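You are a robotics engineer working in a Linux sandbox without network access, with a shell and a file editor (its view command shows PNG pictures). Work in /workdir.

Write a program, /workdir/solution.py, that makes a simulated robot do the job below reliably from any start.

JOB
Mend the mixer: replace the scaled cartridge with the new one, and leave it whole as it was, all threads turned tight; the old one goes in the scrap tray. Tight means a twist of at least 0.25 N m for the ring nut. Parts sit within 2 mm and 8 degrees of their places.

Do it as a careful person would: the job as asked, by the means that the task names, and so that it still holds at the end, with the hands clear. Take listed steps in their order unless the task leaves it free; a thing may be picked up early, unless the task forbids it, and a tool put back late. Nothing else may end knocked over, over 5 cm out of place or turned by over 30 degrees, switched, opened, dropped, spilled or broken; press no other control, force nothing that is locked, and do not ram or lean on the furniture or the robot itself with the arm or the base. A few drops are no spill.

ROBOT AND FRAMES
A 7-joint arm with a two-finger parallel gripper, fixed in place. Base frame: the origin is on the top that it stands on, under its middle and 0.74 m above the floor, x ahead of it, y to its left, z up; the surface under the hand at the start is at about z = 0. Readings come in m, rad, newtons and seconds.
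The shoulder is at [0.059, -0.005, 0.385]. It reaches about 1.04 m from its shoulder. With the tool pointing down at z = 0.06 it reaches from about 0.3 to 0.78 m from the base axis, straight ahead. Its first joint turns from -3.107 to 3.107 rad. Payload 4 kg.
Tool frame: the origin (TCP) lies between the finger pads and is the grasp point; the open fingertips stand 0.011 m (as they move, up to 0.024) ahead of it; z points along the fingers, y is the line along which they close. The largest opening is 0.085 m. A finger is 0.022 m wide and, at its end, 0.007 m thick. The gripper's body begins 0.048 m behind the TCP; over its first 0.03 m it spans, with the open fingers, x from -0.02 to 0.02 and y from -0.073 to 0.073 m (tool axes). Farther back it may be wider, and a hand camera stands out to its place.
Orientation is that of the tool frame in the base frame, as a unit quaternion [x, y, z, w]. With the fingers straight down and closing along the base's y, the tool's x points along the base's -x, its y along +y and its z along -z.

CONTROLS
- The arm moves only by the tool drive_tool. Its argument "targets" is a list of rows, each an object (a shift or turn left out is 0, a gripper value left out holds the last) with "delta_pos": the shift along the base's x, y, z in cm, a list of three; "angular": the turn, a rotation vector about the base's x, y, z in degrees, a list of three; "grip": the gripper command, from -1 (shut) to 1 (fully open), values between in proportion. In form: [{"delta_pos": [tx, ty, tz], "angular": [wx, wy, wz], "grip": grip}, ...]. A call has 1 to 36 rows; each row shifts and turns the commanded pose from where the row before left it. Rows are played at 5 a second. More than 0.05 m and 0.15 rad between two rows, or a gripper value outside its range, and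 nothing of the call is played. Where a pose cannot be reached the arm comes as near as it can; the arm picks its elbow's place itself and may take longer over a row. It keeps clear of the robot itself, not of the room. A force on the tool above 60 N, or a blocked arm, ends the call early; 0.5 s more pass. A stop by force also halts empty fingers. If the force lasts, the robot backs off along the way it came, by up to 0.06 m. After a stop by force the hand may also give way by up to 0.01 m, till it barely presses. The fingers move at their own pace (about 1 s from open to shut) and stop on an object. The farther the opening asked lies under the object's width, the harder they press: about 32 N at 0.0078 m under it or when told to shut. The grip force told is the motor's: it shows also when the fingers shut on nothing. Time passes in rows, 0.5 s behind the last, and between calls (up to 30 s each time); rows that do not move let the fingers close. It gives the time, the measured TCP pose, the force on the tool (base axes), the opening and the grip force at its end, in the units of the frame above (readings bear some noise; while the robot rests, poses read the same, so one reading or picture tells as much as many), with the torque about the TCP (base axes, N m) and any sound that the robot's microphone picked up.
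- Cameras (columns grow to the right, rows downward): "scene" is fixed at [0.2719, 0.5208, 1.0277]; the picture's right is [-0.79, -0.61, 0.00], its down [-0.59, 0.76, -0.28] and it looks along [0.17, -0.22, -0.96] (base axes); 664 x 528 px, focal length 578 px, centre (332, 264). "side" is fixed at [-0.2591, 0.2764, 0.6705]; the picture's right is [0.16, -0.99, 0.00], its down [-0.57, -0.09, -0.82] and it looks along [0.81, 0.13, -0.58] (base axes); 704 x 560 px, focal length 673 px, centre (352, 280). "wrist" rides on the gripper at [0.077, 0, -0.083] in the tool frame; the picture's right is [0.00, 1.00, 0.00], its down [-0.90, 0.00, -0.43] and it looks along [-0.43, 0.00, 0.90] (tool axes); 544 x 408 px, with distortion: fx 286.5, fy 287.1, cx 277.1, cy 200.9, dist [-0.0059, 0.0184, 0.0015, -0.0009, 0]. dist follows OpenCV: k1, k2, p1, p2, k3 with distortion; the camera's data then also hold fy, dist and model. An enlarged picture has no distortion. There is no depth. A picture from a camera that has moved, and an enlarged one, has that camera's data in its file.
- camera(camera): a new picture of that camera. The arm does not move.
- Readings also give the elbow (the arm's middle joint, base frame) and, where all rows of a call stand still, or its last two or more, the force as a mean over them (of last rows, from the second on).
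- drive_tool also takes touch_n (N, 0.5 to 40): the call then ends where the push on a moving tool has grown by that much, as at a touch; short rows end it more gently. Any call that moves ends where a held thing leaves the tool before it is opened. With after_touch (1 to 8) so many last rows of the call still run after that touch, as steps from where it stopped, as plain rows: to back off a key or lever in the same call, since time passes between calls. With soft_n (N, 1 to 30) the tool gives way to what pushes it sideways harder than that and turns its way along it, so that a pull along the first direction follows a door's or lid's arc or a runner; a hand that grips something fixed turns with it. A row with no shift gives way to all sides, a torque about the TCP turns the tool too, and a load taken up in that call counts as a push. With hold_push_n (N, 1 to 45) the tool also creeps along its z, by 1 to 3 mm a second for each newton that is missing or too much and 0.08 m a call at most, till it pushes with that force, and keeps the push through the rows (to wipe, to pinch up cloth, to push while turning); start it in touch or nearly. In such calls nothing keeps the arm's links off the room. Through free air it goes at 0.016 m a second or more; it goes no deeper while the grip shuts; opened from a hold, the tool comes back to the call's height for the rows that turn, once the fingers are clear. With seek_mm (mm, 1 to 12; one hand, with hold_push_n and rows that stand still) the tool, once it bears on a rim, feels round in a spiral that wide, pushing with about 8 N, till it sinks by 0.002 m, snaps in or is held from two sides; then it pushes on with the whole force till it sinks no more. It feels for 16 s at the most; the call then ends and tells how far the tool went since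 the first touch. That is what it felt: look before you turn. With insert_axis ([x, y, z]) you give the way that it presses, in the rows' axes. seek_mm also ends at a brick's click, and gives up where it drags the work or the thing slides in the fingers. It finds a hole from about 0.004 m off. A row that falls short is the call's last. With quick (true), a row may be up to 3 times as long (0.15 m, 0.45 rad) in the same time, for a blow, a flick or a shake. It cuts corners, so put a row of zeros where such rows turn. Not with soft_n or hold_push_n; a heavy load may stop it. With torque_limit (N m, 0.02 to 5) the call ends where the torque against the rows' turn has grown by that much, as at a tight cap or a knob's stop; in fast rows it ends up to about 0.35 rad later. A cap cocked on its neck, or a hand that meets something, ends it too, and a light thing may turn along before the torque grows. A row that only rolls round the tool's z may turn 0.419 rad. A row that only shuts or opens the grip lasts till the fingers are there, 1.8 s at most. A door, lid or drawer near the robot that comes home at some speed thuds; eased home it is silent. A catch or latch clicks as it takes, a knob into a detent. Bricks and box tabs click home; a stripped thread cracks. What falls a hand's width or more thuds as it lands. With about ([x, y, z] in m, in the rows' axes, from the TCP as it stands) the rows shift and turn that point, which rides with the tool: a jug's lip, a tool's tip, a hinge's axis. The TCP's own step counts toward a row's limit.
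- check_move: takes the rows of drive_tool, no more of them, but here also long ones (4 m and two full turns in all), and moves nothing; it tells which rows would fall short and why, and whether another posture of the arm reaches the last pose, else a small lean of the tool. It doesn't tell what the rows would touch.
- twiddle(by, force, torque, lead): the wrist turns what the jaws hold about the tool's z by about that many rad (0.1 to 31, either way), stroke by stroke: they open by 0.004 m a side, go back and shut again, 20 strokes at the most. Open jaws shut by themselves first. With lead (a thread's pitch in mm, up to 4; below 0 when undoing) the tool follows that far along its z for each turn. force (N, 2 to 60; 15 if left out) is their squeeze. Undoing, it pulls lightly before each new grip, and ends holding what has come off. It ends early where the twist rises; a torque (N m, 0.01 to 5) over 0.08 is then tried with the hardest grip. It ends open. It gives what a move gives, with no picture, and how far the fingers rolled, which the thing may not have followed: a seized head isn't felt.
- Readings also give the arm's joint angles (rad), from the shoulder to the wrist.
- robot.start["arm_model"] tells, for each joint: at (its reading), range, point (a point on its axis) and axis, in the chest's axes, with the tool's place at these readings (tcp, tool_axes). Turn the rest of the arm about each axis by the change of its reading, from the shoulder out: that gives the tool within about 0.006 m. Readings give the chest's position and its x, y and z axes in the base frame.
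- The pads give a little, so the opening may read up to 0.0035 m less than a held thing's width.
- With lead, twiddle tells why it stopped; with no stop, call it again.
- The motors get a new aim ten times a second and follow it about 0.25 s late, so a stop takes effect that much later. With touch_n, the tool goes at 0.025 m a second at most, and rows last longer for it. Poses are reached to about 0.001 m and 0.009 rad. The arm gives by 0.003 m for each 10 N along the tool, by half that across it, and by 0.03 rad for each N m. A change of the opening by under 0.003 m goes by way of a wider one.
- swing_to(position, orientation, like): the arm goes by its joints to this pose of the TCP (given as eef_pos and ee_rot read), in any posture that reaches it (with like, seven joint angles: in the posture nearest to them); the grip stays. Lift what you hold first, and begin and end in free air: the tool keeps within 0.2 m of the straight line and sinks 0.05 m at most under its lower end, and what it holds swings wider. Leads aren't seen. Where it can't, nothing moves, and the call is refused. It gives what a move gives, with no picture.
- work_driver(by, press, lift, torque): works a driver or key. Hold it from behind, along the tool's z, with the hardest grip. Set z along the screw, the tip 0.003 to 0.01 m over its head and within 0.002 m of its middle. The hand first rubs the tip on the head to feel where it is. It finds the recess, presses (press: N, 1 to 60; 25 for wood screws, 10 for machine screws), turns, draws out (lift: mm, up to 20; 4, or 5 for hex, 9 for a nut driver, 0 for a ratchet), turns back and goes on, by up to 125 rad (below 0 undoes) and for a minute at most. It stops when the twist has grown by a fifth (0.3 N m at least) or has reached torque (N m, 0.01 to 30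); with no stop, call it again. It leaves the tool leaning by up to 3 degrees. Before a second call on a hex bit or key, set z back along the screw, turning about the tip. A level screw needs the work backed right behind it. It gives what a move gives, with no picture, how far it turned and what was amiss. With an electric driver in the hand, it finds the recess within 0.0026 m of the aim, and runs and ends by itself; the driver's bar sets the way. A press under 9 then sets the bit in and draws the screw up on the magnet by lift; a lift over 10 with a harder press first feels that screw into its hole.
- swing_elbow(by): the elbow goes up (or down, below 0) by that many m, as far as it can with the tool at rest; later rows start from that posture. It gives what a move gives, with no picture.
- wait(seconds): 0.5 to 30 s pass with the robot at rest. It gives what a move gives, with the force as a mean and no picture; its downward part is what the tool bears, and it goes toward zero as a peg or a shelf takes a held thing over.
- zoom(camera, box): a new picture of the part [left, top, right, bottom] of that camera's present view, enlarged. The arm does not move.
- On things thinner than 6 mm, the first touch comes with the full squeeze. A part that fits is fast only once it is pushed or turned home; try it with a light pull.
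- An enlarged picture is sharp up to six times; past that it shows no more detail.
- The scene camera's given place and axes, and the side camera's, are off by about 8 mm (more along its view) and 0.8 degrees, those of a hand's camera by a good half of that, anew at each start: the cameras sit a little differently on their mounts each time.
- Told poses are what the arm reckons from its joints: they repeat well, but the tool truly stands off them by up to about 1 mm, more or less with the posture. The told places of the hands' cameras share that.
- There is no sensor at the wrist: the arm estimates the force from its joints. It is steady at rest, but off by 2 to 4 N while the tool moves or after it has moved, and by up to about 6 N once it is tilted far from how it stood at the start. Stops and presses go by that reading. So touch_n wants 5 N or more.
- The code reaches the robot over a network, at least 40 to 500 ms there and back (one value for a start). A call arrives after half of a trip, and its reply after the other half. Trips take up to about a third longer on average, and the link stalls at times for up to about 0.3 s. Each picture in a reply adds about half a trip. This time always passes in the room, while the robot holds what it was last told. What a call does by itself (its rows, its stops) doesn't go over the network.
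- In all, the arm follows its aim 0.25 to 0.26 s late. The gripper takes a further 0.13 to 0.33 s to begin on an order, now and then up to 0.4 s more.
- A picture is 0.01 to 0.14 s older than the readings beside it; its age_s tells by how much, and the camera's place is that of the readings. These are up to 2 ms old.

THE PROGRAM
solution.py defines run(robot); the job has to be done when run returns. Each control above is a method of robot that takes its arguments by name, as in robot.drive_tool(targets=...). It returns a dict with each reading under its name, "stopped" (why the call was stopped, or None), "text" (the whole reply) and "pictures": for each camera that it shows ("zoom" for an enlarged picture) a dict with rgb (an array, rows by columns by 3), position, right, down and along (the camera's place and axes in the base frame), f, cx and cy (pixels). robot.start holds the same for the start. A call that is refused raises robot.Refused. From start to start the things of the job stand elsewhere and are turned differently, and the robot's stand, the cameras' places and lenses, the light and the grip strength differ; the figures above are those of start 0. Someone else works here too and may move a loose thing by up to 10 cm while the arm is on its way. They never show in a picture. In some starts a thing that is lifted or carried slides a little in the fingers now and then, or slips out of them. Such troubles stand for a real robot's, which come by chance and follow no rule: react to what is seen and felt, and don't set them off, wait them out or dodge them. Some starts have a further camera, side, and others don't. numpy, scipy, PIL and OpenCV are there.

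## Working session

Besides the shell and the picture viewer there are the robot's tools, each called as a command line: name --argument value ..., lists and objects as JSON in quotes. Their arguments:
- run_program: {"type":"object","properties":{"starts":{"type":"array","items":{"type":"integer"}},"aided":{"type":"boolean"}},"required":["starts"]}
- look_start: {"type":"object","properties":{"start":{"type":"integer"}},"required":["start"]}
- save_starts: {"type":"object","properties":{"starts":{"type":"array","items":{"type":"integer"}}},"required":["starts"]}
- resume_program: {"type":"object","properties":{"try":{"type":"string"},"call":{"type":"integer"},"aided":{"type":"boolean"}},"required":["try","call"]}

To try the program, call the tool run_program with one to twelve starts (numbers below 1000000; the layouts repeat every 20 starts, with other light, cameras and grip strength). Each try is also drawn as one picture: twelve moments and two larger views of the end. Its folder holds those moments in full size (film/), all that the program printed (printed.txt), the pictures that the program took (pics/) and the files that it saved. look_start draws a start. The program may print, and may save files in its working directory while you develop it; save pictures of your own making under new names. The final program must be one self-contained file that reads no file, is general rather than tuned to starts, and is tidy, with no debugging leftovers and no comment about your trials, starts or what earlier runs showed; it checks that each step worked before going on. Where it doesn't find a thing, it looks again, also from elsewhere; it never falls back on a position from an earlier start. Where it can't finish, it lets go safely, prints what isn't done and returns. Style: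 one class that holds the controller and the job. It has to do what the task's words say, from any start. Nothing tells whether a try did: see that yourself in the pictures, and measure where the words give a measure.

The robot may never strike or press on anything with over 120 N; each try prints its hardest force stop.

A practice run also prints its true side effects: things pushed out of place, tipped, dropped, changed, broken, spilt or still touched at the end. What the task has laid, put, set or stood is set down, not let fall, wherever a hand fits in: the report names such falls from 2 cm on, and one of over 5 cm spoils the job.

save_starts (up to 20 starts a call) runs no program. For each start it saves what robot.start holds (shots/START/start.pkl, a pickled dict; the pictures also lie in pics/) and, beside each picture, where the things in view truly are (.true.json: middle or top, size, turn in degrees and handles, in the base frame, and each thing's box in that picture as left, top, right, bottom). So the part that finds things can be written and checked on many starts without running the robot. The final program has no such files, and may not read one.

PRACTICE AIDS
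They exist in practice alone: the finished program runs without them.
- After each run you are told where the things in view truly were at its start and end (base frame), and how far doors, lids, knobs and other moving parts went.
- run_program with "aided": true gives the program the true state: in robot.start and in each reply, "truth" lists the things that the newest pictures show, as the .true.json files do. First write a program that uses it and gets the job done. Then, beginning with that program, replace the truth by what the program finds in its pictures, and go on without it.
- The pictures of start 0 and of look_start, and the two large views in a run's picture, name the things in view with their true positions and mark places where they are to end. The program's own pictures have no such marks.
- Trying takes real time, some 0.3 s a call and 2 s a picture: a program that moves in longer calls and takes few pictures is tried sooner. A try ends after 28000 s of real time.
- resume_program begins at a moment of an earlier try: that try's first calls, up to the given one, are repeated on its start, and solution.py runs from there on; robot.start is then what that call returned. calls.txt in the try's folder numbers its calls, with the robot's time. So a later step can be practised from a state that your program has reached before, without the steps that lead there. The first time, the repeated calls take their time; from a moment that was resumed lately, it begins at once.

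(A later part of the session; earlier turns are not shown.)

```bash
cd /workdir; sed -n 1,520p dev/main.py
```

```text
"""Mend a basin mixer: swap its scaled cartridge for the new one and build it up again.

Things are found by their colour or their edges and then measured by fitting solid models to
enlarged pictures. Poses are 4 x 4 matrices in the base frame; lengths are in m, angles in rad.
"""
from itertools import product, takewhile
from types import SimpleNamespace

import cv2
import numpy as np
from numpy.linalg import inv, norm
from scipy import ndimage
from scipy.spatial.transform import Rotation


# ---------------------------------------------------------------- geometry

def pose(shift=(0, 0, 0), turn=(0, 0, 0)):
    frame = np.eye(4)
    frame[:3, :3] = cv2.Rodrigues(np.array(turn, float))[0]
    frame[:3, 3] = shift
    return frame


def apply(frame, points):
    return np.asarray(points) @ frame[:3, :3].T + frame[:3, 3]


def raised(frame, by):
    return pose((0, 0, by)) @ frame


def turned(frame, by):
    """The frame, turned on the spot about the vertical."""
    out = pose(turn=(0, 0, by)) @ frame
    out[:3, 3] = frame[:3, 3]
    return out


def grounded(frame, points):
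    """The frame, raised or lowered till the lowest of its points lies on the table."""
    return raised(frame, -apply(frame, points)[:, 2].min())


def turn_of(frame):
    return Rotation.from_matrix(frame[:3, :3]).as_rotvec()


def tilt_of(frame):
    return np.arccos(np.clip(frame[2, 2], -1, 1))


def pointing(point, yaw, lean=0):
    """A tool pose with the fingers down, its x towards yaw, and its tip leaning that way."""
    return pose(point, (0, 0, yaw)) @ pose(turn=(np.pi, 0, 0)) @ pose(turn=(0, lean, 0))


def backed(tool):
    """The tool, drawn back along its fingers till it is clear of what they were round."""
    return tool @ pose((0, 0, .035 / min(tool[2, 2], -.55)))


def wrap(angle):
    return (angle + np.pi) % (2 * np.pi) - np.pi


def azimuth(point):
    return np.arctan2(point[1] - SHOULDER[1], point[0] - SHOULDER[0])


def heading(tool):
    return np.arctan2(tool[0, 1], -tool[1, 1])


def circle(count):
    return np.arange(count) * 2 * np.pi / count


def ring(radius, height=0, count=12):
    return np.c_[radius * np.cos(circle(count)), radius * np.sin(circle(count)), [height] * count]


def tube(z, r, bore=0, at=(0, 0), rims=(0, 1)):
    """An upright cylinder or cone; rims names the ends that show as edges."""
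    return SimpleNamespace(round=True, z=z, r=np.broadcast_to(r, 2), bore=bore,
                           at=np.array([*at, 0.]), rims=rims)


def box(x, y, z):
    low, high = np.sort([x, y, z]).T
    return SimpleNamespace(round=False, low=low, high=high)


def gap(solids, points):
    """The distance of each point from the solids, below 0 inside them."""
    least = np.full(points.shape[:-1], np.inf)
    x, y, z = np.moveaxis(points, -1, 0)
    for s in solids:
        if s.round:
            r = np.hypot(x - s.at[0], y - s.at[1])
            sides = [r - np.interp(z, s.z, s.r), s.z[0] - z, z - s.z[1]]
            sides += [s.bore - r] if s.bore else []
        else:
            sides = [np.maximum(a - c, c - b) for c, a, b in zip((x, y, z), s.low, s.high)]
        least = np.minimum(least, np.maximum.reduce(sides))
    return least


def edges(solids, step, eye=(1, 0, 0)):
    """Points on the solids' edges and on their contours as seen from eye, with the tangents."""
    rows, lines = [], []
    for s in solids:
        if s.round:
            for end in s.rims:
                for r in filter(None, (s.r[end], s.bore)):
                    rim = ring(r, s.z[end], max(8, int(2 * np.pi * r / step)))
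                    rows.append(np.c_[s.at + rim, np.cross((0, 0, 1 / r), rim)])
            x, y, z = eye - s.at
            level = s.r[0] + (s.r[1] - s.r[0]) * (z - s.z[0]) / (s.z[1] - s.z[0])
            if abs(level) < np.hypot(x, y):
                for a in np.arctan2(y, x) + np.array([1, -1]) * np.arccos(level / np.hypot(x, y)):
                    lines.append(s.at + np.c_[s.r * np.cos(a), s.r * np.sin(a), s.z])
        else:
            corner = [np.where([i & 1, i & 2, i & 4], s.high, s.low) for i in range(8)]
            lines += [(corner[i], corner[i | b]) for i in range(8) for b in (1, 2, 4) if not i & b]
    for p, q in lines:
        count = max(1, int(norm(q - p) / step))
        along = (np.arange(count)[:, None] + .5) / count
        rows.append(np.c_[p + along * (q - p), np.tile((q - p) / norm(q - p), (count, 1))])
    rows = np.vstack(rows)
    return rows[:, :3], rows[:, 3:]


# ---------------------------------------------------------------- the robot and the things

SHOULDER = np.array([.06, 0, .385])
UPPER_ARM, FOREARM, HAND = .421, .314, .3095
OPEN = .085
STAND = [tube((0, .06), .11), box((-.1, .125), (-.13, .22), (.06, .1)),
         tube((.1, .45), .07, at=SHOULDER[:2]), tube((.1, 1), .03, at=(-.04, .175))]
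WRIST = [tube((-.35, -.078), .048), box((.03, .11), (-.05, .05), (-.14, -.075))]


def arm_pose(joints):
    """The tool's pose for seven joint angles."""
    frame = pose(SHOULDER)
    axes = [(0, 0, 1), *[(0, 1, 0), (0, 0, -1)] * 3]
    for angle, axis, length in zip(joints, axes, (0, UPPER_ARM, 0, FOREARM, 0, HAND, 0)):
        frame = frame @ pose(turn=angle * np.array(axis)) @ pose((0, 0, length))
    return frame @ pose(turn=(0, 0, np.pi))


def wrist_of(tool):
    """The middle of the wrist, seen from the shoulder."""
    return tool[:3, 3] - HAND * tool[:3, 2] - SHOULDER


def aloft(tool, height):
    """The tool, raised to at least that height, and shifted in or out if the arm needs that."""
    if tool[2, 3] >= height:
        return tool
    tool = raised(tool, height - tool[2, 3])
    x, y, z = wrist_of(tool)
    least, most = np.sqrt(np.maximum(np.array([.265, .718]) ** 2 - z ** 2, 1e-4))
    out = np.hypot(x, y) + 1e-9
    return pose(np.array([x, y, 0]) * (np.clip(out, least, most) / out - 1)) @ tool


def posture(tool):
    """Joint angles that bring the tool to a pose, with the elbow up and the forearm least rolled."""
    x, y, z = wrist_of(tool)
    span = np.clip(norm([x, y, z]), .2, .73)
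    elbow = np.arccos((span ** 2 - UPPER_ARM ** 2 - FOREARM ** 2) / (2 * UPPER_ARM * FOREARM))
    shoulder = np.arctan2(np.hypot(x, y), z) - np.arcsin(FOREARM * np.sin(elbow) / span)
    arm = [np.arctan2(y, x), shoulder, 0, elbow]
    wrist = inv(arm_pose([*arm, 0, 0, 0])) @ tool
    first = np.arctan2(-wrist[1, 2], wrist[0, 2])
    last = np.arctan2(-wrist[2, 1], -wrist[2, 0])
    ways = [(wrap(first + flip), tilt_of(wrist) * side, wrap(last + flip))
            for flip, side in ((0, -1), (np.pi, 1))]
    return np.r_[arm, min(ways, key=lambda way: abs(way[0]) + 10 * max(0, abs(way[2]) - 2.6))]


def fingers(opening):
    half = opening / 2
    tip = .0105 + .0135 * np.sqrt(max(0, 1 - (opening / .086) ** 2))
    solids = [box((-.02, .02), (-.073, .073), (-.078, -.048))]
    for side in (1, -1):
        solids += [box((-.011, .011), (side * half, side * (half + .008)), (-.02, tip)),
                   box((-.013, .013), (side * half, side * (half + .028)), (-.05, tip - .014))]
    return solids


def pinches(height, width, yaws=circle(12)):
    """Grips across a round part at a height: tool poses in its frame, each with the opening."""
    return [(pointing((0, 0, height), yaw), width) for yaw in yaws]


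def end_pinches(length):
    return [(pose((0, 0, length / 2), (side * np.pi / 2, 0, 0)), length) for side in (1, -1)]


def thing(title, shape, tumbles=(), props=(), **facts):
    """A thing's model. Its origin is the middle of its foot, its x the way it faces.

    shape: the solids that are fitted to pictures; bulk: those that the hand keeps clear of;
    tumbles: the turns about its x and then y with which it may come to rest after a fall;
    props: such turns with which it may rest against something;
    tint: ranges of log(red / green) and log(blue / green) against the table, if it has a colour;
    yaws: the turns in which it looks different; sure: the fit that tells it is there;
    seat, entry: heights of its foot when home on the mixer and just before it is guided;
    grip, width: height of the TCP over its foot, and the opening, in the usual grip from above;
    pinches: other grips, for when it has tumbled; sway: the tilt from which it rights itself.
    """
    points = np.vstack([edges(shape, .008)[0], (0, 0, 0)])
    centre = (points.min(0) + points.max(0)) / 2
    rests, propped = ([grounded(pose(turn=(0, y, 0)) @ pose(turn=(x, 0, 0)), points)
                       for x, y in turns] for turns in (((0, 0), *tumbles), props))
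    usual = dict(bulk=shape, tint=None, yaws=[0], sure=.15, sway=0)
    return SimpleNamespace(title=title, shape=shape, points=points, centre=centre, rests=rests,
                           propped=propped, size=norm(points - centre, axis=1).max(),
                           **{**usual, **facts})


BOLTS = [tube((.0095, .0147), .0056, at=(x, y), rims=(1,))
         for x in (-.04, .04) for y in (-.07, .07)]
PLATE = [box((-.055, .055), (-.085, .085), (0, .0095)), *BOLTS]
PLATE_EDGE = [*(box((x, .97 * x), (-.085, .085), (0, .0095)) for x in (-.055, .055)),
              *(box((-.055, .055), (y, .98 * y), (0, .0095)) for y in (-.085, .085))]
BODY = [tube((.0095, .0155), .0303, rims=(1,)), tube((.01, .098), .026, rims=(1,)),
        box((0, .1243), (-.017, .017), (.055, .07))]
THREAD = [tube((.098, .108), .0205)]
# Behind the mixer are a sloping leaflet and the wall; unless it is measured, all that side is shunned.
WALL = [box((-.6, -.39), (-1, 1), (0, 1))]
LEAFLET_SLOPE = .47
BEHIND = [box((-.45, x), (-.35, .35), (0, z)) for x, z in ((-.06, .09), (-.09, .18), (-.125, .27))]
RED_DOT, BLUE_DOT = (0, -.0081, .0567), (0, .0081, .0567)
CARTRIDGE = [tube((.005, .037), .0176), tube((.037, .055), .0126),
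             tube((.055, .0565), (.0126, .011), rims=()),
             box((-.0045, .0045), (-.0045, .0045), (.0565, .0783)),
             *(tube((.055, z), .0022, at=(x, y), rims=(1,)) for x, y, z in (RED_DOT, BLUE_DOT))]
TRAY_FLOOR = .004
TRAY_WALLS = [*(box((x, 1.06 * x), (-.065, .065), (0, .035)) for x in (-.052, .052)),
              *(box((-.055, .055), (y, 1.05 * y), (0, .035)) for y in (-.062, .062))]
NUT_LOOSE, NUT_PITCH = .1035, .0015
ON_SIDE, ON_HEAD = (np.pi / 2, 0), (np.pi, 0)
HANDLE_PINCHES = [(pose((.06, 0, .026), (x, 0, 0)), width)
                  for x, width in zip(circle(4), (.018, .008) * 2)]
ASLANT = [(x, 0) for x in (.25, .55, .9, 1.27, 1.87, 2.25, 2.6, 2.9)]
AS_CARTRIDGE = dict(shape=CARTRIDGE, tumbles=[ON_SIDE], props=ASLANT, yaws=circle(24)[:12],
                    seat=.075, entry=.11, grip=.082, width=.009,
                    pinches=[*pinches(.027, .0352), *pinches(.05, .0252), *pinches(.07, .0105),
                             *end_pinches(.076)])

THINGS = {
    'mixer': thing('mixer', PLATE + BODY, bulk=PLATE + BODY + THREAD,
                   tint=((-.35, -.04), (.06, .4)), yaws=circle(48), sure=.1),
    'tray': thing('scrap tray', [box((-.052, .052), (-.062, .062), (0, .035))], bulk=TRAY_WALLS,
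                  tint=((.65, 3), (-2, .3)), yaws=circle(48)[:24], sure=.05),
    'leaflet': thing('leaflet', [box((-.001, 0), (-.21, .21), (0, .297))], sure=.18,
                     bulk=[box((-.175, 0), (-.21, .21), (0, .297))]),
    'lever': thing('lever', [tube((0, .029), .0233, rims=(0,)),
                             tube((.029, .031), (.0233, .022), rims=(1,)),
                             box((.021, .089), (-.009, .009), (.022, .03))],
                   [ON_HEAD, (np.pi / 2, .14), (-np.pi / 2, .14), (0, .32)],
                   list(product((0, .35, -.35, 1.57, -1.57, 2.8, -2.8, 3.14), (-.55, -.22, .25))),
                   yaws=circle(48),
                   seat=.1305, entry=.159, grip=.024, width=.047, sway=.55,
                   pinches=pinches(.014, .047, circle(4)) + end_pinches(.031) + HANDLE_PINCHES),
    'dome': thing('dome cover', [tube((.0004, .0215), .0261, .0244, rims=(0,)),
                                 tube((.0215, .0275), (.0261, .0235), .0205, rims=(1,)),
                                 tube((.0275, .032), (.0235, .0135), .0134, rims=(1,))],
                  [ON_SIDE, ON_HEAD], ASLANT, seat=.098, entry=.121, grip=.024, width=.0524,
                  pinches=pinches(.012, .0524) + end_pinches(.032)),
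    'nut': thing('ring nut', [tube((0, .0132), .0233, .021, rims=(0,)),
                              tube((.0132, .0174), .0233, .0132)],
                 [ON_SIDE, ON_HEAD], ASLANT, tint=((.1, .62), (-3, -.45)), seat=.099, entry=.122,
                 grip=.024, width=.0465, pinches=pinches(.0087, .0465) + end_pinches(.0174)),
    'old': thing('scaled cartridge', sure=.12, **AS_CARTRIDGE),
    'new': thing('new cartridge', tint=((-2, -.25), (.25, 2)), **AS_CARTRIDGE),
}


class Setback(Exception):
    """A step did not work out and has to be begun again."""


class Mender:
    """Sees, moves the arm, and does the job."""

    def __init__(self, robot):
        self.robot = robot
        self.sound = ''         # the last thing heard
        self.read(robot.start)
        self.aim = self.tool
        self.lenses = robot.start['pictures']
        self.mount = inv(self.tool) @ self.camera_pose(self.lenses['wrist'])
        self.trim = np.eye(4)   # the wrist camera's true pose within its told one
        self.at = {}            # where each thing was last seen or put
        self.lost = {}          # the points near which things have gone missing
        self.shunned = []       # points on the table where something unseen was in the way
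        self.missed = []        # the tool poses of grips that came to nothing
        self.held = None        # the name of the part in the fingers, ...
        self.grip = None        # ... the grip that was chosen for it ...
        self.hold = None        # ... and its pose in the tool frame
        self.mounted = set()    # the parts that are, or may have fallen, on the mixer
        self.handled = set()    # the parts that the fingers have closed on
        self.overviews = []

    # ------------------------------------------------------------ pictures

    @staticmethod
    def camera_pose(picture):
        axes = np.array([picture[key] for key in ('right', 'down', 'along')]).T
        return pose(picture['position'], Rotation.from_matrix(axes).as_rotvec())

    def look(self, point=None, radius=None, camera='wrist'):
        """A picture without distortion: the whole view, or that radius round a point."""
        lens = self.lenses[camera]
        size = np.array(lens['rgb'].shape[1::-1])
        middle = half = size / 2
        if point is not None:
            wrist = self.tool @ self.mount @ self.trim
            p = apply(inv(wrist if camera == 'wrist' else self.camera_pose(lens)), point)
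            half = size * np.clip(lens['f'] * radius / p[2] / size[1], .05, .5)
            middle = np.clip(p[:2] / p[2] * lens['f'] + [lens['cx'], lens['cy']], half, size - half)
        corners = np.r_[middle - half, middle + half].round().astype(int).tolist()
        picture = self.robot.zoom(camera=camera, box=corners)['pictures']['zoom']
        told = self.camera_pose(picture)
        hand = [(fingers(self.width), told @ inv(self.mount))] if camera == 'wrist' else []
        return SimpleNamespace(rgb=cv2.GaussianBlur(picture['rgb'].astype(np.float32), (0, 0), .7),
                               told=told, hand=hand, f=picture['f'], free=None,
                               centre=np.array([picture['cx'], picture['cy']]))

    def eye(self, view):
        return view.told @ self.trim if view.hand else view.told

    def pixels(self, view, points, eye=None):
        p = apply(inv(self.eye(view) if eye is None else eye), points)
        return p[..., :2] / np.maximum(p[..., 2:], 1e-3) * view.f + view.centre

    def ground(self, view, pixel, height):
        """The point at that height which shows at the pixel."""
        eye = self.eye(view)
        ray = eye[:3, :3] @ [*((pixel - view.centre) / view.f), 1]
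        return eye[:3, 3] + ray * (height - eye[2, 3]) / min(ray[2], -1e-3)

    def scale(self, view, point):
        """Pixels to the metre at a point."""
        return view.f / max(apply(inv(self.eye(view)), point)[2], .02)

    @staticmethod
    def sample(image, pixels, border=cv2.BORDER_REPLICATE):
        return cv2.remap(image, pixels.astype(np.float32), None, cv2.INTER_LINEAR, borderMode=border)

    @staticmethod
    def chroma(view):
        """Each pixel's log(red / green) and log(blue / green), against the picture's usual grey."""
        light = np.log(view.rgb + 8)
        chroma = light[..., ::2] - light[..., 1:2]
        grey = np.abs(chroma).max(2) < .35
        return chroma - (np.median(chroma[grey], axis=0) if grey.any() else 0).astype(np.float32)

    def tinted(self, view, tint):
        low, high = np.transpose(tint)
        chroma = self.chroma(view)
        return ((chroma > low) & (chroma < high)).all(2).astype(np.float32)

    @staticmethod
    def creases(image):
        """Each pixel's edge as a complex number: its strength (0 to 1) and twice its direction."""
        light = np.log(image + 30)
        slope = np.atleast_3d(cv2.Sobel(light, -1, 1, 0) + 1j * cv2.Sobel(light, -1, 0, 1)) / 8
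        return (slope ** 2).sum(2) / ((np.abs(slope) ** 2).sum(2) + .03 ** 2)

    def silhouette(self, view, bodies, margin=0):
        mask = np.zeros(view.rgb.shape[:2], np.uint8)
        for solids, frame in bodies:
            for solid in solids:
                points = apply(frame, edges([solid], .004)[0])
                points = points[apply(inv(self.eye(view)), points)[:, 2] > .025]
                if len(points):
                    hull = cv2.convexHull(self.pixels(view, points).astype(np.int32))
                    cv2.fillConvexPoly(mask, hull, 1)
        return cv2.dilate(mask, np.ones((2 * margin + 1,) * 2, np.uint8)) > 0

    def bodies(self, but=None):
        """The solids of the robot's stand and of all known things, each with its pose."""
        frames = {**self.at, **({self.held: self.tool @ self.hold} if self.held else {})}
        return [(STAND, pose()),
                *((THINGS[name].bulk, frame) for name, frame in frames.items() if name != but)]

    def taken(self, view, but):
        """The pixels that show the hand or known things; of the plate, only its edge counts."""
        bodies = [(PLATE_EDGE + solids[1:] if solids[0] is PLATE[0] else solids, frame)
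                  for solids, frame in self.bodies(but)]
        return self.silhouette(view, bodies + view.hand, 4)

    # ------------------------------------------------------------ fitting models to pictures

    def outline(self, view, eye, solids, frame, covers, step):
        """The model's edge points that show: in its frame, as pixels, their normals, their share."""
        seen_from = apply(inv(frame), eye[:3, 3])
        points, tangents = edges(solids, step, seen_from)
        pixels = self.pixels(view, apply(frame, points), eye)
        along = self.pixels(view, apply(frame, points + 1e-4 * tangents), eye) - pixels
        length = norm(along, axis=1)
        rays = seen_from - points
        reach = np.minimum(np.geomspace(.001, .2, 36), norm(rays, axis=1)[:, None])
        rays = points[:, None] + reach[..., None] * (rays / norm(rays, axis=1)[:, None])[:, None]
        facing = (gap(solids, rays) > -.0002).all(1) & (length > .35 * np.median(length))
        shown = facing & ((pixels > 3) & (pixels < np.array(view.rgb.shape[1::-1]) - 4)).all(1)
        for others, place in [*covers, *view.hand]:
            shown[shown] = (gap(others, apply(inv(place) @ frame, rays[shown])) > 0).all(1)
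        normals = along[shown] / length[shown, None] @ [[0, 1], [-1, 0]]
        return points[shown], pixels[shown], normals, shown.sum() / max(1, facing.sum())

    def profiles(self, view, pixels, normals, reach):
        """How clearly the picture shows an edge at each step along each normal."""
        across = pixels[:, None] + np.arange(-reach - 10, reach + 11)[:, None] * normals[:, None]
        along = (normals @ [[0, -1], [1, 0]])[:, None]
        colour = np.mean([self.sample(view.rgb, across + k * along)
                          for k in (-3, -1.5, 0, 1.5, 3)], axis=0)
        slope = norm(np.gradient(colour, axis=1), axis=2) / (colour.mean(2) + 40)
        slope /= ndimage.maximum_filter1d(slope, 21, axis=1) + .015
        slope = np.clip(slope - ndimage.uniform_filter1d(slope, 11, axis=1), 0, None)
        return (slope if view.free is None else slope * self.sample(view.free, across))[:, 10:-10]

    @staticmethod
    def best_step(profiles, jacobian, spread, offset):
        """The step of the unknowns that lays the most points on edges, and how well it does."""
        count, unknowns = jacobian.shape
        reach, rows = profiles.shape[1] // 2, np.arange(count)

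        def blur(table, width):
            return ndimage.gaussian_filter1d(table, width, axis=1, mode='constant')

        def pick(table, steps):
            where = np.clip(steps @ jacobian.T + reach, 0, 2 * reach - 1e-3)
            i = where.astype(int)
            return table[rows, i] * (1 - where + i) + table[rows, i + 1] * (where - i)

        def merit(steps, width):
            fit = pick(blur(profiles, width), steps).mean(1) * width ** .5
            return fit - .001 * ((steps + offset) ** 2).sum(1)

        random, coarse = np.random.default_rng(0), max(1, spread / 6)
        power, axes = np.linalg.eigh(jacobian.T @ jacobian / count)
        steps = random.normal(size=(1500, unknowns)) * random.uniform(.2, 1.3, (1500, 1))
        steps = steps * np.minimum(1, spread / np.sqrt(np.abs(power) + 1e-9)) @ axes.T
        still = np.zeros((1, unknowns))
        steps = np.vstack([still, steps[np.argsort(-merit(steps, coarse))[:24]]])
        for width in np.geomspace(coarse, 1, 4):
            mass = blur(profiles, width)
            goal = blur(profiles * np.arange(-reach, reach + 1), width) / (mass + 1e-9)
            trust = mass ** 2 / (mass + .03) / (mass + .1) / (2 * width) ** 2
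            for _ in range(5):
                weight = pick(trust, steps)
                normal = (weight[:, None] * jacobian.T) @ jacobian + np.eye(unknowns)
                pull = (weight * pick(goal, steps)) @ jacobian - offset
                steps = np.linalg.solve(normal, pull[..., None])[..., 0]
        steps = np.vstack([steps, still])
        merits = merit(steps, 1)
        return steps[merits.argmax()], merits.max()

    def fit(self, views, solids, guess, play, covers=(), pivot=None, camera_play=(0,) * 6, step=.002):
        """Fits a model near a guess of its pose.

        Gives the pose, a score, the share of the outline that is shown, and the camera's trim.
        play holds the likely errors of three shifts and three turns in the pivot frame, which is
        the base's axes at the model's origin unless given.
        """
        pivot = pose(guess[:3, 3]) if pivot is None else pivot
        play = np.diag(np.r_[play, camera_play])
        play = play[play.any(1)]

        def place(unknowns):
            shift, turn, camera_shift, camera_turn = (unknowns @ play).reshape(4, 3)
            return pivot @ pose(shift, turn) @ inv(pivot) @ guess, pose(camera_shift, camera_turn)

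        unknowns, score = np.zeros(len(play)), 0
        for narrowing in (1, .5, .2, .05):
            frame, trim = place(unknowns)
            nudged = [place(unknowns + .01 * unit) for unit in np.eye(len(play))]
            slopes, outlines, shown = [], [], 0
            for view in views:
                eye = self.eye(view)
                points, pixels, normals, share = self.outline(view, eye @ trim, solids, frame,
                                                              covers, step)
                shown += share / len(views)
                if len(points) > 5:
                    moved = [self.pixels(view, apply(f, points), eye @ t) for f, t in nudged]
                    slopes.append(((moved - pixels) * normals).sum(2).T / .01)
                    outlines.append((view, pixels, normals))
            if sum(map(len, slopes)) < 20:
                return SimpleNamespace(pose=guess, score=0, shown=0, trim=np.eye(4))
            jacobian = np.vstack(slopes)
            spread = norm(jacobian, axis=1) * narrowing
            reach = int(min(120, 3 * spread.max())) + 6
            profiles = np.vstack([self.profiles(*outline, reach) for outline in outlines])
            change, score = self.best_step(profiles, jacobian, np.median(spread), unknowns)
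            unknowns = unknowns + change
        frame, trim = place(unknowns)
        return SimpleNamespace(pose=frame, score=score, shown=shown, trim=trim)

    def keyed(self, view, cartridge):
        """The standing cartridge's pose, turned to where its red and blue dots show."""
        chroma = self.chroma(view)
        warmth = np.clip(chroma[..., 0] - chroma[..., 1], -.7, .7)
        turns = [cartridge @ pose(turn=(0, 0, yaw)) for yaw in circle(4)]
        dots = self.pixels(view, np.array([apply(turn, [RED_DOT, BLUE_DOT]) for turn in turns]))
        match = self.sample(warmth, dots) @ [1, -1]
        if match.max() < .3:
            raise Setback("the cartridge's dots do not show")
        return turns[match.argmax()]

    # ------------------------------------------------------------ finding things

    def candidates(self, name, view):
        """Places in a wide view that may hold the thing, the likeliest first."""
```

```bash
cd /workdir; sed -n 520,1000p dev/main.py
```

```text
        """Places in a wide view that may hold the thing, the likeliest first."""
        item = THINGS[name]
        height = .01 if name == 'mixer' else .02
        cue = self.tinted(view, item.tint) if item.tint else np.abs(self.creases(view.rgb)) > .5
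        if name == 'mixer':
            cue *= view.rgb.mean(2) < .9 * np.median(view.rgb)
        cue = cue * ~self.taken(view, name)
        width = .4 * min(item.size, .08 if item.tint else .035) * view.f / self.eye(view)[2, 3]
        near, far = (cv2.GaussianBlur(cue.astype(np.float32), (0, 0), k * width) for k in (1, 3))
        heat = near - far
        peaks = (heat == ndimage.maximum_filter(heat, int(4 * width))) & (heat > .04)
        found = []
        for row, column in np.argwhere(peaks):
            point = self.ground(view, np.array([column, row]), height)
            weight = heat[row, column]
            if name in self.lost:
                weight *= np.exp(-norm(point[:2] - self.lost[name][:2]) / .2)
            if name == 'mixer' or self.in_work_area(point):
                found.append((weight, point))
        return [point for _, point in sorted(found, key=lambda entry: -entry[0])]

    def in_work_area(self, point):
        forward, aside, _ = apply(inv(self.at['mixer']), point)
        back = -.27 if 'leaflet' in self.at else -.12
        return back < forward < .39 and abs(aside) < .5 and .16 < norm(point[:2] - SHOULDER[:2]) < .95

    def recognise(self, name, view, point, propped=False):
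        """Fits of the thing to an enlarged view, in the ways that it may lie; the best first."""
        item = THINGS[name]
        shrink = min(1, 1 / (.0013 * self.scale(view, point)))
        taken = self.taken(view, name)
        view.free = 1 - .5 * taken.astype(np.float32)
        creases = self.creases(view.rgb)
        if item.tint:
            creases += self.creases(20 * cv2.GaussianBlur(self.tinted(view, item.tint), (0, 0), 1.5))
        creases *= self.silhouette(view, [([tube((0, .02), 2 * item.size + .02)], pose(point))]) & ~taken
        field = np.dstack([creases.real, creases.imag]).astype(np.float32)
        field = cv2.resize(field, None, fx=shrink, fy=shrink, interpolation=cv2.INTER_AREA)
        field = cv2.GaussianBlur(field, (0, 0), 1) - cv2.GaussianBlur(field, (0, 0), 4)
        field = cv2.copyMakeBorder(field, *[15] * 4, cv2.BORDER_CONSTANT)
        likely = []
        for rest in item.propped if propped else item.rests:
            guesses = []
            for yaw in item.yaws if abs(rest[2, 2]) > .99 else circle(48):
                frame = pose(turn=(0, 0, yaw)) @ rest
                frame[:2, 3] += point[:2] - apply(frame, item.centre)[:2]
                pixels, normals = self.outline(view, self.eye(view), item.shape, frame, (), .004)[1:3]
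                if len(pixels) < 10:
                    continue
                cells = (pixels * shrink).round().astype(int)
                low, high = cells.min(0), cells.max(0)
                stencil = np.zeros((*(high - low + 1)[::-1], 2), np.float32)
                doubled = (normals @ [1, 1j]) ** 2 / len(cells)
                np.add.at(stencil, tuple((cells - low).T[::-1]), np.c_[doubled.real, doubled.imag])
                _, match, _, corner = cv2.minMaxLoc(cv2.matchTemplate(field, stencil, cv2.TM_CCORR))
                centre = apply(frame, item.centre)
                pixel = self.pixels(view, centre) + (corner - low - 15) / shrink
                guesses.append((match, pose(self.ground(view, pixel, centre[2]) - centre) @ frame))
            matches = np.array([match for match, _ in guesses])
            peaks = np.flatnonzero(matches >= np.maximum(np.roll(matches, 1), np.roll(matches, -1)))
            likely += [guesses[i] for i in sorted(peaks, key=lambda i: -matches[i])[:3]]
        fits = [self.refit(name, [view], frame, .003, .06, .1 * propped)
                for _, frame in sorted(likely, key=lambda guess: -guess[0])[:20]]
        return sorted((fit for fit in fits if self.surface_suits(name, view, fit.pose)),
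                      key=lambda fit: -fit.score)

    def surface_suits(self, name, view, frame):
        """Whether a thing shows its own colour, or the speckles of scale, or else neither."""
        item = THINGS[name]
        area = self.silhouette(view, [(item.shape, frame)])
        if name == 'old':
            creases, width = self.creases(view.rgb), .002 * self.scale(view, frame[:3, 3])
            mean = [ndimage.gaussian_filter(c, width) for c in (abs(creases), creases.real, creases.imag)]
            return (mean[0] - np.hypot(*mean[1:]) > .3)[area].sum() > .35 * area.sum()
        coloured = self.tinted(view, item.tint or THINGS['new'].tint)[area].sum() > .1 * area.sum()
        return coloured == bool(item.tint)

    def refit(self, name, views, guess, shift, turn, rocking=0, shown=.6):
        """Fits a thing near the guess; it counts less if hidden, and not if inside the mixer."""
        item = THINGS[name]
        fit = self.fit(views, item.shape, guess, (shift, shift, .05 * rocking, rocking, rocking, turn),
                       self.bodies(but=name), pose(apply(guess, item.centre)),
                       step=max(.002, item.size / 25))
        fit.score *= min(1, fit.shown / shown)
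        if 'mixer' in self.at:
            fit.score *= gap(BODY, apply(inv(self.at['mixer']) @ fit.pose, item.points)).min() > -.006
        return fit

    def spot(self, name, camera):
        """The pose at which a camera seems to show a coloured thing from here, or None."""
        item, best, most = THINGS[name], None, .7 * THINGS[name].sure
        for point in self.candidates(name, self.look(camera=camera))[:5]:
            for fit in self.recognise(name, self.look(point, item.size + .04, camera), point):
                if fit.score > most:
                    best, most = fit.pose, fit.score
            if most > 1.5 * item.sure + .04:
                break
        return best

    def look_out(self, point, distance=.21, slant=0, turn=0):
        """Brings the wrist camera in plain sight of a point, turning the hand by at least so much."""
        def view_point(yaw, lean, more):
            tool = pointing(point * (1, 1, 0), heading(self.aim) + yaw, lean)
            return tool @ pose((0, 0, -distance - more))

        def effort(option):
            tool = view_point(*option)
            return (self.strain(tool) + .3 * norm(turn_of(inv(self.aim) @ tool))
                    + 5 * abs(option[1] + slant) + 5 * option[2])

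        def crowding(option):
            tool = view_point(*option)
            rays = np.linspace(point * (1, 1, 0) + ring(.025, .02), (tool @ self.mount)[:3, 3], 40)
            hidden = [gap(solids, apply(inv(frame), rays)) < 0 for solids, frame in self.bodies()]
            return self.crowding(tool) + 7 * np.any(hidden, axis=(0, 1)).mean()

        yaws = [yaw for yaw in wrap(circle(12)) if abs(yaw) >= turn]
        options = list(product(yaws, np.linspace(-.6, .6, 9), (0, .06, .12)))
        self.hop(view_point(*self.roomiest(options, effort, crowding)))

    def examine(self, name, point):
        """Looks at a place from two sides; tells whether both views show the thing there."""
        item, views, guesses = THINGS[name], [], []
        for turn, margin in ((0, .05), (1, .03)):
            self.look_out(point, .17, .3, turn)
            views.append(self.look(point, item.size + margin))
            fits = self.recognise(name, views[-1], point)
            if fits and .4 < fits[0].score / item.sure < 1.4:
                fits = [*fits[:2], *self.recognise(name, views[-1], point, True)[:3]]
                fits.sort(key=lambda fit: -fit.score)
            guesses += [fit.pose for fit in fits[:5] if fit.score > .7 * item.sure]
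            if not guesses:
                return False
            point = apply(guesses[0], item.centre)
        fits = [(weight, self.refit(name, views, guess, .003, .06, rocking))
                for guess in guesses for rocking, weight in ((0, 1), (.1, .8))]
        for _, fit in sorted(fits, key=lambda entry: -entry[0] * entry[1].score)[:6]:
            lowest = apply(fit.pose, item.points)[:, 2].min()
            if lowest > -.005 and self.in_work_area(fit.pose[:3, 3]) and all(
                    self.refit(name, [view], fit.pose, .001, .01).score > .9 * item.sure
                    for view in views):
                self.at[name] = raised(fit.pose, -lowest * (lowest < .005))
                return True
        return False

    def still_there(self, name, last):
        """Looks for a thing standing upright at or close to its last pose."""
        item, point = THINGS[name], apply(last, THINGS[name].centre)
        self.look_out(point)
        view = self.look(point, item.size + .04)
        fits = [self.refit(name, [view], last, .003, .06), *self.recognise(name, view, point)]
        enough = .8 * max(item.sure, *(fit.score for fit in fits))
        fits[0].score *= 1.1
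        fit = max((fit for fit in fits if tilt_of(fit.pose) < .01), key=lambda fit: fit.score)
        if fit.score > enough and norm(apply(fit.pose, item.centre) - point) < .025:
            self.at[name] = fit.pose
        return name in self.at

    def search(self, name):
        """Finds a thing off the mixer: where it last was, else wherever a camera shows it."""
        item, mixer = THINGS[name], self.at['mixer']
        if name in self.at:
            last = self.at[name]
            point = self.lose(name, apply(last, item.centre))
            if tilt_of(last) < .01 and self.still_there(name, last):
                return
        self.sight_leaflet()
        places = [apply(mixer, (x, y, 0)) for x in (0, .27) for y in (.15, -.15, .36, -.36)]
        start = self.lost.get(name, mixer[:3, 3])
        places = sorted(filter(self.in_work_area, places), key=lambda place: norm(place - start))
        ruled_out = []
        for place in (None, start, *places):
            if place is not None:
                self.look_out(place, .3)
            points = [point for point in self.candidates(name, self.look())
                      if all(norm(point - other) > .03 for other in ruled_out)]
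            for point in points[:2]:
                if self.examine(name, point):
                    return
                ruled_out.append(point)
        raise Setback(f'the {item.title} is not to be seen')

    def lose(self, name, point):
        self.at.pop(name, None)
        self.lost[name] = point
        return point

    def survey(self):
        """Finds the mixer, calibrates the wrist camera on it, and finds the loose things."""
        view = self.look(camera='scene')
        middle = azimuth(self.ground(view, view.centre, 0))
        for swing in (None, .6, 0, -.6):
            if swing is not None:
                way = middle + swing
                self.move(pointing((SHOULDER[0] + .5 * np.cos(way), .5 * np.sin(way), .38), way))
            for camera in ('scene', 'wrist'):
                self.overviews.append(self.look(camera=camera))
                guess = self.spot('mixer', camera)
                if guess is not None and self.calibrate(guess):
                    return
        raise Setback('the mixer is not to be seen')

    def calibrate(self, guess):
        """Measures the mixer and the wrist camera's true pose together, from several sides."""
        centre, way = guess[:3, 3], azimuth(guess[:3, 3])
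        self.move(pointing(centre + (0, 0, .36), way + .8))
        self.overviews.append(self.look())
        views = [self.look(centre, .15)]
        whole = [*PLATE, *BODY, tube((.098, .16), .024), box((0, .089), (-.01, .01), (.152, .16))]
        fits = [self.fit(views, whole, turned(guess, flip), (.012, .012, .006, 0, 0, .03), step=.004)
                for flip in (0, np.pi)]
        best = max(fits, key=lambda fit: fit.score)
        if best.score < THINGS['mixer'].sure:
            return False
        mixer = raised(best.pose, -best.pose[2, 3])
        for yaw in (1.9, .65, -.65, -1.9):
            self.move(pointing(mixer[:3, 3] + (0, 0, .22), way + yaw))
            views.append(self.look(mixer[:3, 3], .115))
        fit = self.triangulate(views, mixer, [(whole[len(PLATE):], mixer)])
        if fit.score < .28:
            self.trim = np.eye(4)
            self.move(raised(self.aim, .15))
            return False
        self.at['mixer'] = fit.pose
        self.mounted = {'lever', 'dome', 'nut', 'old'}
        for name in sorted(self.mounted):
            self.at[name] = raised(fit.pose, THINGS[name].seat)
        return True

    def triangulate(self, views, mixer, covers):
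        """Finds the camera's trim and the mixer's pose with which all views agree."""
        seen = [self.fit([view], PLATE, mixer, (.008, .008, .006, 0, 0, .02), covers, step=.004)
                for view in views]
        terms = np.vstack([np.c_[-view.told[:3, :3], np.eye(3, 2)] for view in views])
        solved = np.linalg.lstsq(terms, np.ravel([fit.pose[:3, 3] for fit in seen]), rcond=None)[0]
        self.trim = pose(solved[:3])
        mixer = pose((*solved[3:], 0), turn_of(max(seen, key=lambda fit: fit.score).pose))
        play, camera_play = np.array([.002, .002, 0, 0, 0, .01]), np.repeat([.004, .006], 3)
        for solids, narrowing, step in ((PLATE, 1, .004), (PLATE, 1, .004), (BOLTS, .6, .0015)):
            fit = self.fit(views, solids, mixer, play * narrowing, covers, None,
                           camera_play * narrowing, step)
            mixer, self.trim = fit.pose, self.trim @ fit.trim
        return fit

    def sight_mixer(self):
        """Measures the mixer afresh, as the arm's errors differ from posture to posture."""
        mixer = self.at['mixer']
        fit = self.fit([self.look(mixer[:3, 3], .1)], BOLTS, mixer, (.001, .001, 0, 0, 0, 0),
                       self.bodies(but='mixer') + [(BODY, mixer)], step=.0015)
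        if fit.score > .2 and norm(fit.pose[:3, 3] - mixer[:3, 3]) < .003:
            self.at['mixer'] = fit.pose

    def sight_leaflet(self):
        """Measures the leaflet, whose pictures look like parts and whose foot may stop one."""
        item, mixer = THINGS['leaflet'], self.at['mixer']
        self.at.pop('leaflet', None)
        self.hop(pointing(mixer[:3, 3] + (0, 0, .36), azimuth(mixer[:3, 3]) + .8))
        view, slope = self.look(), pose(turn=(0, -LEAFLET_SLOPE, 0))
        feet = [mixer @ pose((x, y, 0), (0, 0, yaw))
                for x, y, yaw in product((-.11, -.17, -.23), (-.1, 0, .1), (-.2, .2))]
        fit = max((self.fit([view], item.shape, foot @ slope, (.025, .04, 0, 0, 0, .12),
                            self.bodies(), foot, step=.008) for foot in feet),
                  key=lambda fit: fit.score)
        if fit.score > item.sure:
            self.at['leaflet'] = fit.pose

    def inspect(self, name):
        """Looks whether a part is on the mixer; gives its pose in the mixer's frame, or None."""
        item, mixer = THINGS[name], self.at['mixer']
        if norm(self.aim[:2, 3] - mixer[:2, 3]) > .02 or self.aim[2, 2] > -.9:
            self.hop(min((mixer @ pointing((0, 0, .2), yaw) for yaw in circle(4)), key=self.strain))
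        self.move(raised(self.aim, .2 - self.aim[2, 3]))
        self.sight_mixer()
        mixer = self.at['mixer']
        view = self.look(apply(mixer, (0, 0, .13)), .05)
        home, covers = raised(mixer, item.seat), [(BODY + THREAD, mixer)]
        fit = self.fit([view], item.shape, home, (.0005, .0005, .003, .01, .01, .03), covers)
        if fit.score < item.sure:
            fit = max((self.fit([view], item.shape, raised(home, up), (.002, .002, .005, .1, .1, .2),
                                covers) for up in (0, .01, .02)), key=lambda fit: fit.score)
        if fit.score < item.sure or fit.pose[2, 3] < item.seat - .003:
            return None
        self.at[name] = fit.pose
        return inv(mixer) @ fit.pose

    def locate(self, name):
        """Finds a part, on the mixer or off it."""
        if name in self.mounted and (self.inspect(name) is not None or name not in self.handled):
            return
        self.mounted.discard(name)
        self.search(name)
        if name == 'new' and tilt_of(self.at[name]) < .1:
            self.at[name] = self.keyed(self.confirm(name), self.at[name])

    # ------------------------------------------------------------ moving the arm

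    def read(self, reply):
        self.reply = reply
        self.tool = pose(reply['eef_pos'], Rotation.from_quat(reply['ee_rot']).as_rotvec())
        self.width = reply['gripper_width']
        self.sound = reply.get('heard', self.sound)

    def drive(self, rows, **options):
        return self.follow(self.robot.drive_tool(targets=rows, **options))

    def follow(self, reply):
        """Takes in a move's reply and tells why it stopped; notices a part that has slipped out."""
        self.read(reply)
        stop = reply['stopped'] or ', '.join(words for words in ('out of reach', 'leant on something')
                                             if words in reply['text'])
        if stop:
            self.aim = self.tool
        if self.held and ('left the tool' in stop or self.width < self.grip.width - .004):
            name, self.held = self.held, None
            self.lose(name, self.tool[:3, 3])
            if norm(self.tool[:2, 3] - self.at['mixer'][:2, 3]) < .1:
                self.mounted.add(name)
            raise Setback(f'the {THINGS[name].title} slipped out')
        return stop

    def path(self, start, goal, step, turn):
        """Poses that swing round the base from start to goal without winding up the wrist."""
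        ends = []
        for frame, roll in ((start, self.reply['joint angles'][6]), (goal, 0)):
            x, y, z = frame[:3, 3] - SHOULDER
            way = np.arctan2(y, x)
            way = ends[0][0] + wrap(way - ends[0][0]) if ends else way
            ends.append([way, np.hypot(x, y), z, way + roll + wrap(heading(frame) - way - roll)])
        first, last = np.array(ends)
        upright = turned(start, -first[3])
        tilt = turn_of(turned(goal, -last[3]) @ inv(upright))
        length = np.hypot(max(first[1], last[1]) * (last - first)[0], norm((last - first)[1:3]))
        count = max(1, length / step, np.hypot(last[3] - first[3], norm(tilt)) / turn)
        poses = []
        for share in np.linspace(0, 1, int(np.ceil(count)) + 1):
            way, out, z, yaw = first + share * (last - first)
            frame = pose(turn=(0, 0, yaw)) @ pose(turn=share * tilt) @ upright
            frame[:3, 3] = SHOULDER + (out * np.cos(way), out * np.sin(way), z)
            poses.append(frame)
        return poses

    def move(self, goal, step=.04, turn=.14, opening=None, **limit):
        """Moves to the goal. With a touch or torque limit, tells False if that ended it early."""
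        poses, sent, rows = self.path(self.aim, goal, step, turn)[1:], self.aim, []
        for frame in poses:
            shift = np.round(100 * (frame[:3, 3] - sent[:3, 3]), 2)
            angle = np.round(np.degrees(turn_of(frame @ inv(sent))), 1)
            place = sent[:3, 3] + shift / 100
            sent = pose(turn=np.radians(angle)) @ sent
            sent[:3, 3] = place
            rows.append({'delta_pos': shift.tolist(), 'angular': angle.tolist()})
        if opening is not None:
            rows[0]['grip'] = min(1, 2 * opening / OPEN - 1)
        self.aim = sent
        for i in range(0, len(rows), 36):
            stop = self.drive(rows[i:i + 36], **limit)
            if limit and 'asked' in stop:
                return False
            if stop:
                raise Setback(f'the arm did not get there ({stop})')
        return True

    def swing(self, goal):
        """Goes to the goal by the joints, which brings the elbow up and the wrist back in order."""
        start, end = np.array(self.reply['joint angles']), posture(goal)
        for joints in np.linspace(start, end, 2 + int(np.abs(end - start).max()))[1:]:
            tool = goal if np.allclose(joints, end) else arm_pose(joints)
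            try:
                reply = self.robot.swing_to(
                    position=tool[:3, 3].tolist(), like=joints.tolist(),
                    orientation=Rotation.from_matrix(tool[:3, :3]).as_quat().tolist())
            except self.robot.Refused:
                self.move(tool, .025)
                continue
            self.aim = tool
            if stop := self.follow(reply):
                raise Setback(f'the arm did not get there ({stop})')

    def settle(self, goal, tolerance=.0005):
        """Nudges the tool, in free air, till it reads as the goal."""
        for _ in range(3):
            shift, angle = goal[:3, 3] - self.tool[:3, 3], turn_of(goal @ inv(self.tool))
            if norm(shift * (1, 1, .5)) < tolerance and norm(angle) < 16 * tolerance:
                break
            self.aim = pose(goal[:3, 3] - .7 * shift) @ pose(turn=-.7 * angle) @ pose(-goal[:3, 3]) @ goal
            self.move(goal)

    def hop(self, goal, opening=None):
        """Goes up, across and down to the goal; where room is short, it feels its way down."""
        joints = np.array(self.reply['joint angles'])
        leaning = max(self.aim[2, 2], goal[2, 2]) > -.9
        swinging = leaning or (np.abs(joints[2::2]) > (1.2, 1.5, 3)).any()
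        for height in np.arange(.1, .4, .015):
            up, over = aloft(self.aim, height), aloft(goal, height)
            route = self.path(up, over, .03, .3)
            swinging = swinging or not all(.255 < norm(wrist_of(tool)) < .725 for tool in route)
            if swinging:
                lift, change = up[2, 3] - self.aim[2, 3], posture(over) - joints
                route = [raised(arm_pose(joints + share * change), lift * (1 - share))
                         for share in np.linspace(0, 1, 4 + 2 * len(route))]
            if all(self.clearance(tool, .08) > .02 for tool in route):
                break
        if up[2, 3] > self.aim[2, 3] + .002:
            self.move(up)
        if swinging:
            self.swing(over)
        if opening or not swinging:
            self.move(over, .025 if self.held else .04, opening=opening)
        if over[2, 3] > goal[2, 3] + .002:
            descent = self.path(over, goal, .01, .14)
            free = list(takewhile(lambda tool: self.clearance(tool, .08) > .005, descent))
            if len(free) > 1:
                self.move(free[-1])
            if len(free) < len(descent) and not self.move(goal, .005, touch_n=10):
                raise Setback('the hand met something on its way down')
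        self.settle(goal, .0012)

    def set_fingers(self, opening):
        self.drive([{'grip': min(1, 2 * opening / OPEN - 1)}])

    def release(self):
        name, self.held = self.held, None
        self.at[name] = self.tool @ self.hold
        self.set_fingers(self.width + .022)

    # ------------------------------------------------------------ choosing grips and places

    @staticmethod
    def strain(tool):
        """How awkward a tool pose is for the arm; 10 and more is out of reach."""
        arm = wrist_of(tool)
        span = norm(arm)
        if not .27 < span < .715:
            return 10 + 50 * abs(span - .5)
        way = np.arctan2(arm[1], arm[0])
        bend = np.arccos((FOREARM ** 2 + span ** 2 - UPPER_ARM ** 2) / (2 * FOREARM * span))
        slope = np.arcsin(arm[2] / span) - bend
        forearm = [np.cos(slope) * np.cos(way), np.cos(slope) * np.sin(way), np.sin(slope)]
        roll = abs(wrap(heading(tool) - way))
        beyond = (roll > 2.4) + (tool[:3, 2] @ forearm < -.35)
        lean = np.arccos(min(1, -tool[2, 2]))
        return 10 * beyond + 3 * lean + .1 * roll ** 2 + 40 * max(0, abs(span - .5) - .19)

    def clearance(self, tool, floor=None, opening=None, but=None, load=None):
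        """The least distance of the hand, with what it holds, from the things and from a floor."""
        half = np.clip(self.width if opening is None else opening, .002, OPEN) / 2
        hand = [*fingers(2 * half), *WRIST, box((-.011, .011), (-half, half), (-.048, .01))]
        load = apply(self.hold, THINGS[self.held].points) if self.held else load
        points = edges(hand, .015)[0]
        points = apply(tool, points if load is None else np.vstack([points, load]))
        bodies = self.bodies(but=self.held or but)
        bodies.append((WALL if 'leaflet' in self.at else WALL + BEHIND, self.at['mixer']))
        gaps = [gap(solids, apply(inv(frame), points)).min() for solids, frame in bodies]
        gaps += [gap(hand, apply(inv(tool) @ frame, THINGS[name].points)).min()
                 for name, frame in self.at.items() if name not in (self.held, but)]
        return min(gaps) if floor is None else min(*gaps, points[:, 2].min() - floor)

    def crowding(self, tool, room=.02, **options):
        clearance = self.clearance(tool, **options)
        return 4 * max(0, 1 - clearance / room) + 10 * (clearance < 0)

    def overhang(self, tool, **options):
        """The crowding of the way straight up from a pose."""
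        return sum(self.crowding(raised(tool, up), .004, **options) for up in (0, .025, .05))

    def way_out(self, tool, **options):
        """Where to draw a gripped part before it is lifted, and the crowding of that way."""
        def rated(shift, extra):
            out = pose(shift) @ tool
            halfway = self.crowding(pose(shift / 2) @ tool, .004, **options)
            return out, extra + halfway + self.overhang(out, **options)

        ways = [rated((backed(tool) - tool)[:3, 3], 0)]
        for shift in np.vstack([ring(.06, .003, 8), ring(.06, .02, 8)]):
            if min(cost for _, cost in ways) > 4:
                ways.append(rated(shift, 3))
        return min(ways, key=lambda way: way[1])

    def hindrance(self, name, grip, opening):
        """The crowding of a grip on a loose part, and of the ways in and out."""
        tool, options = self.at[name] @ grip, dict(opening=opening, but=name)
```

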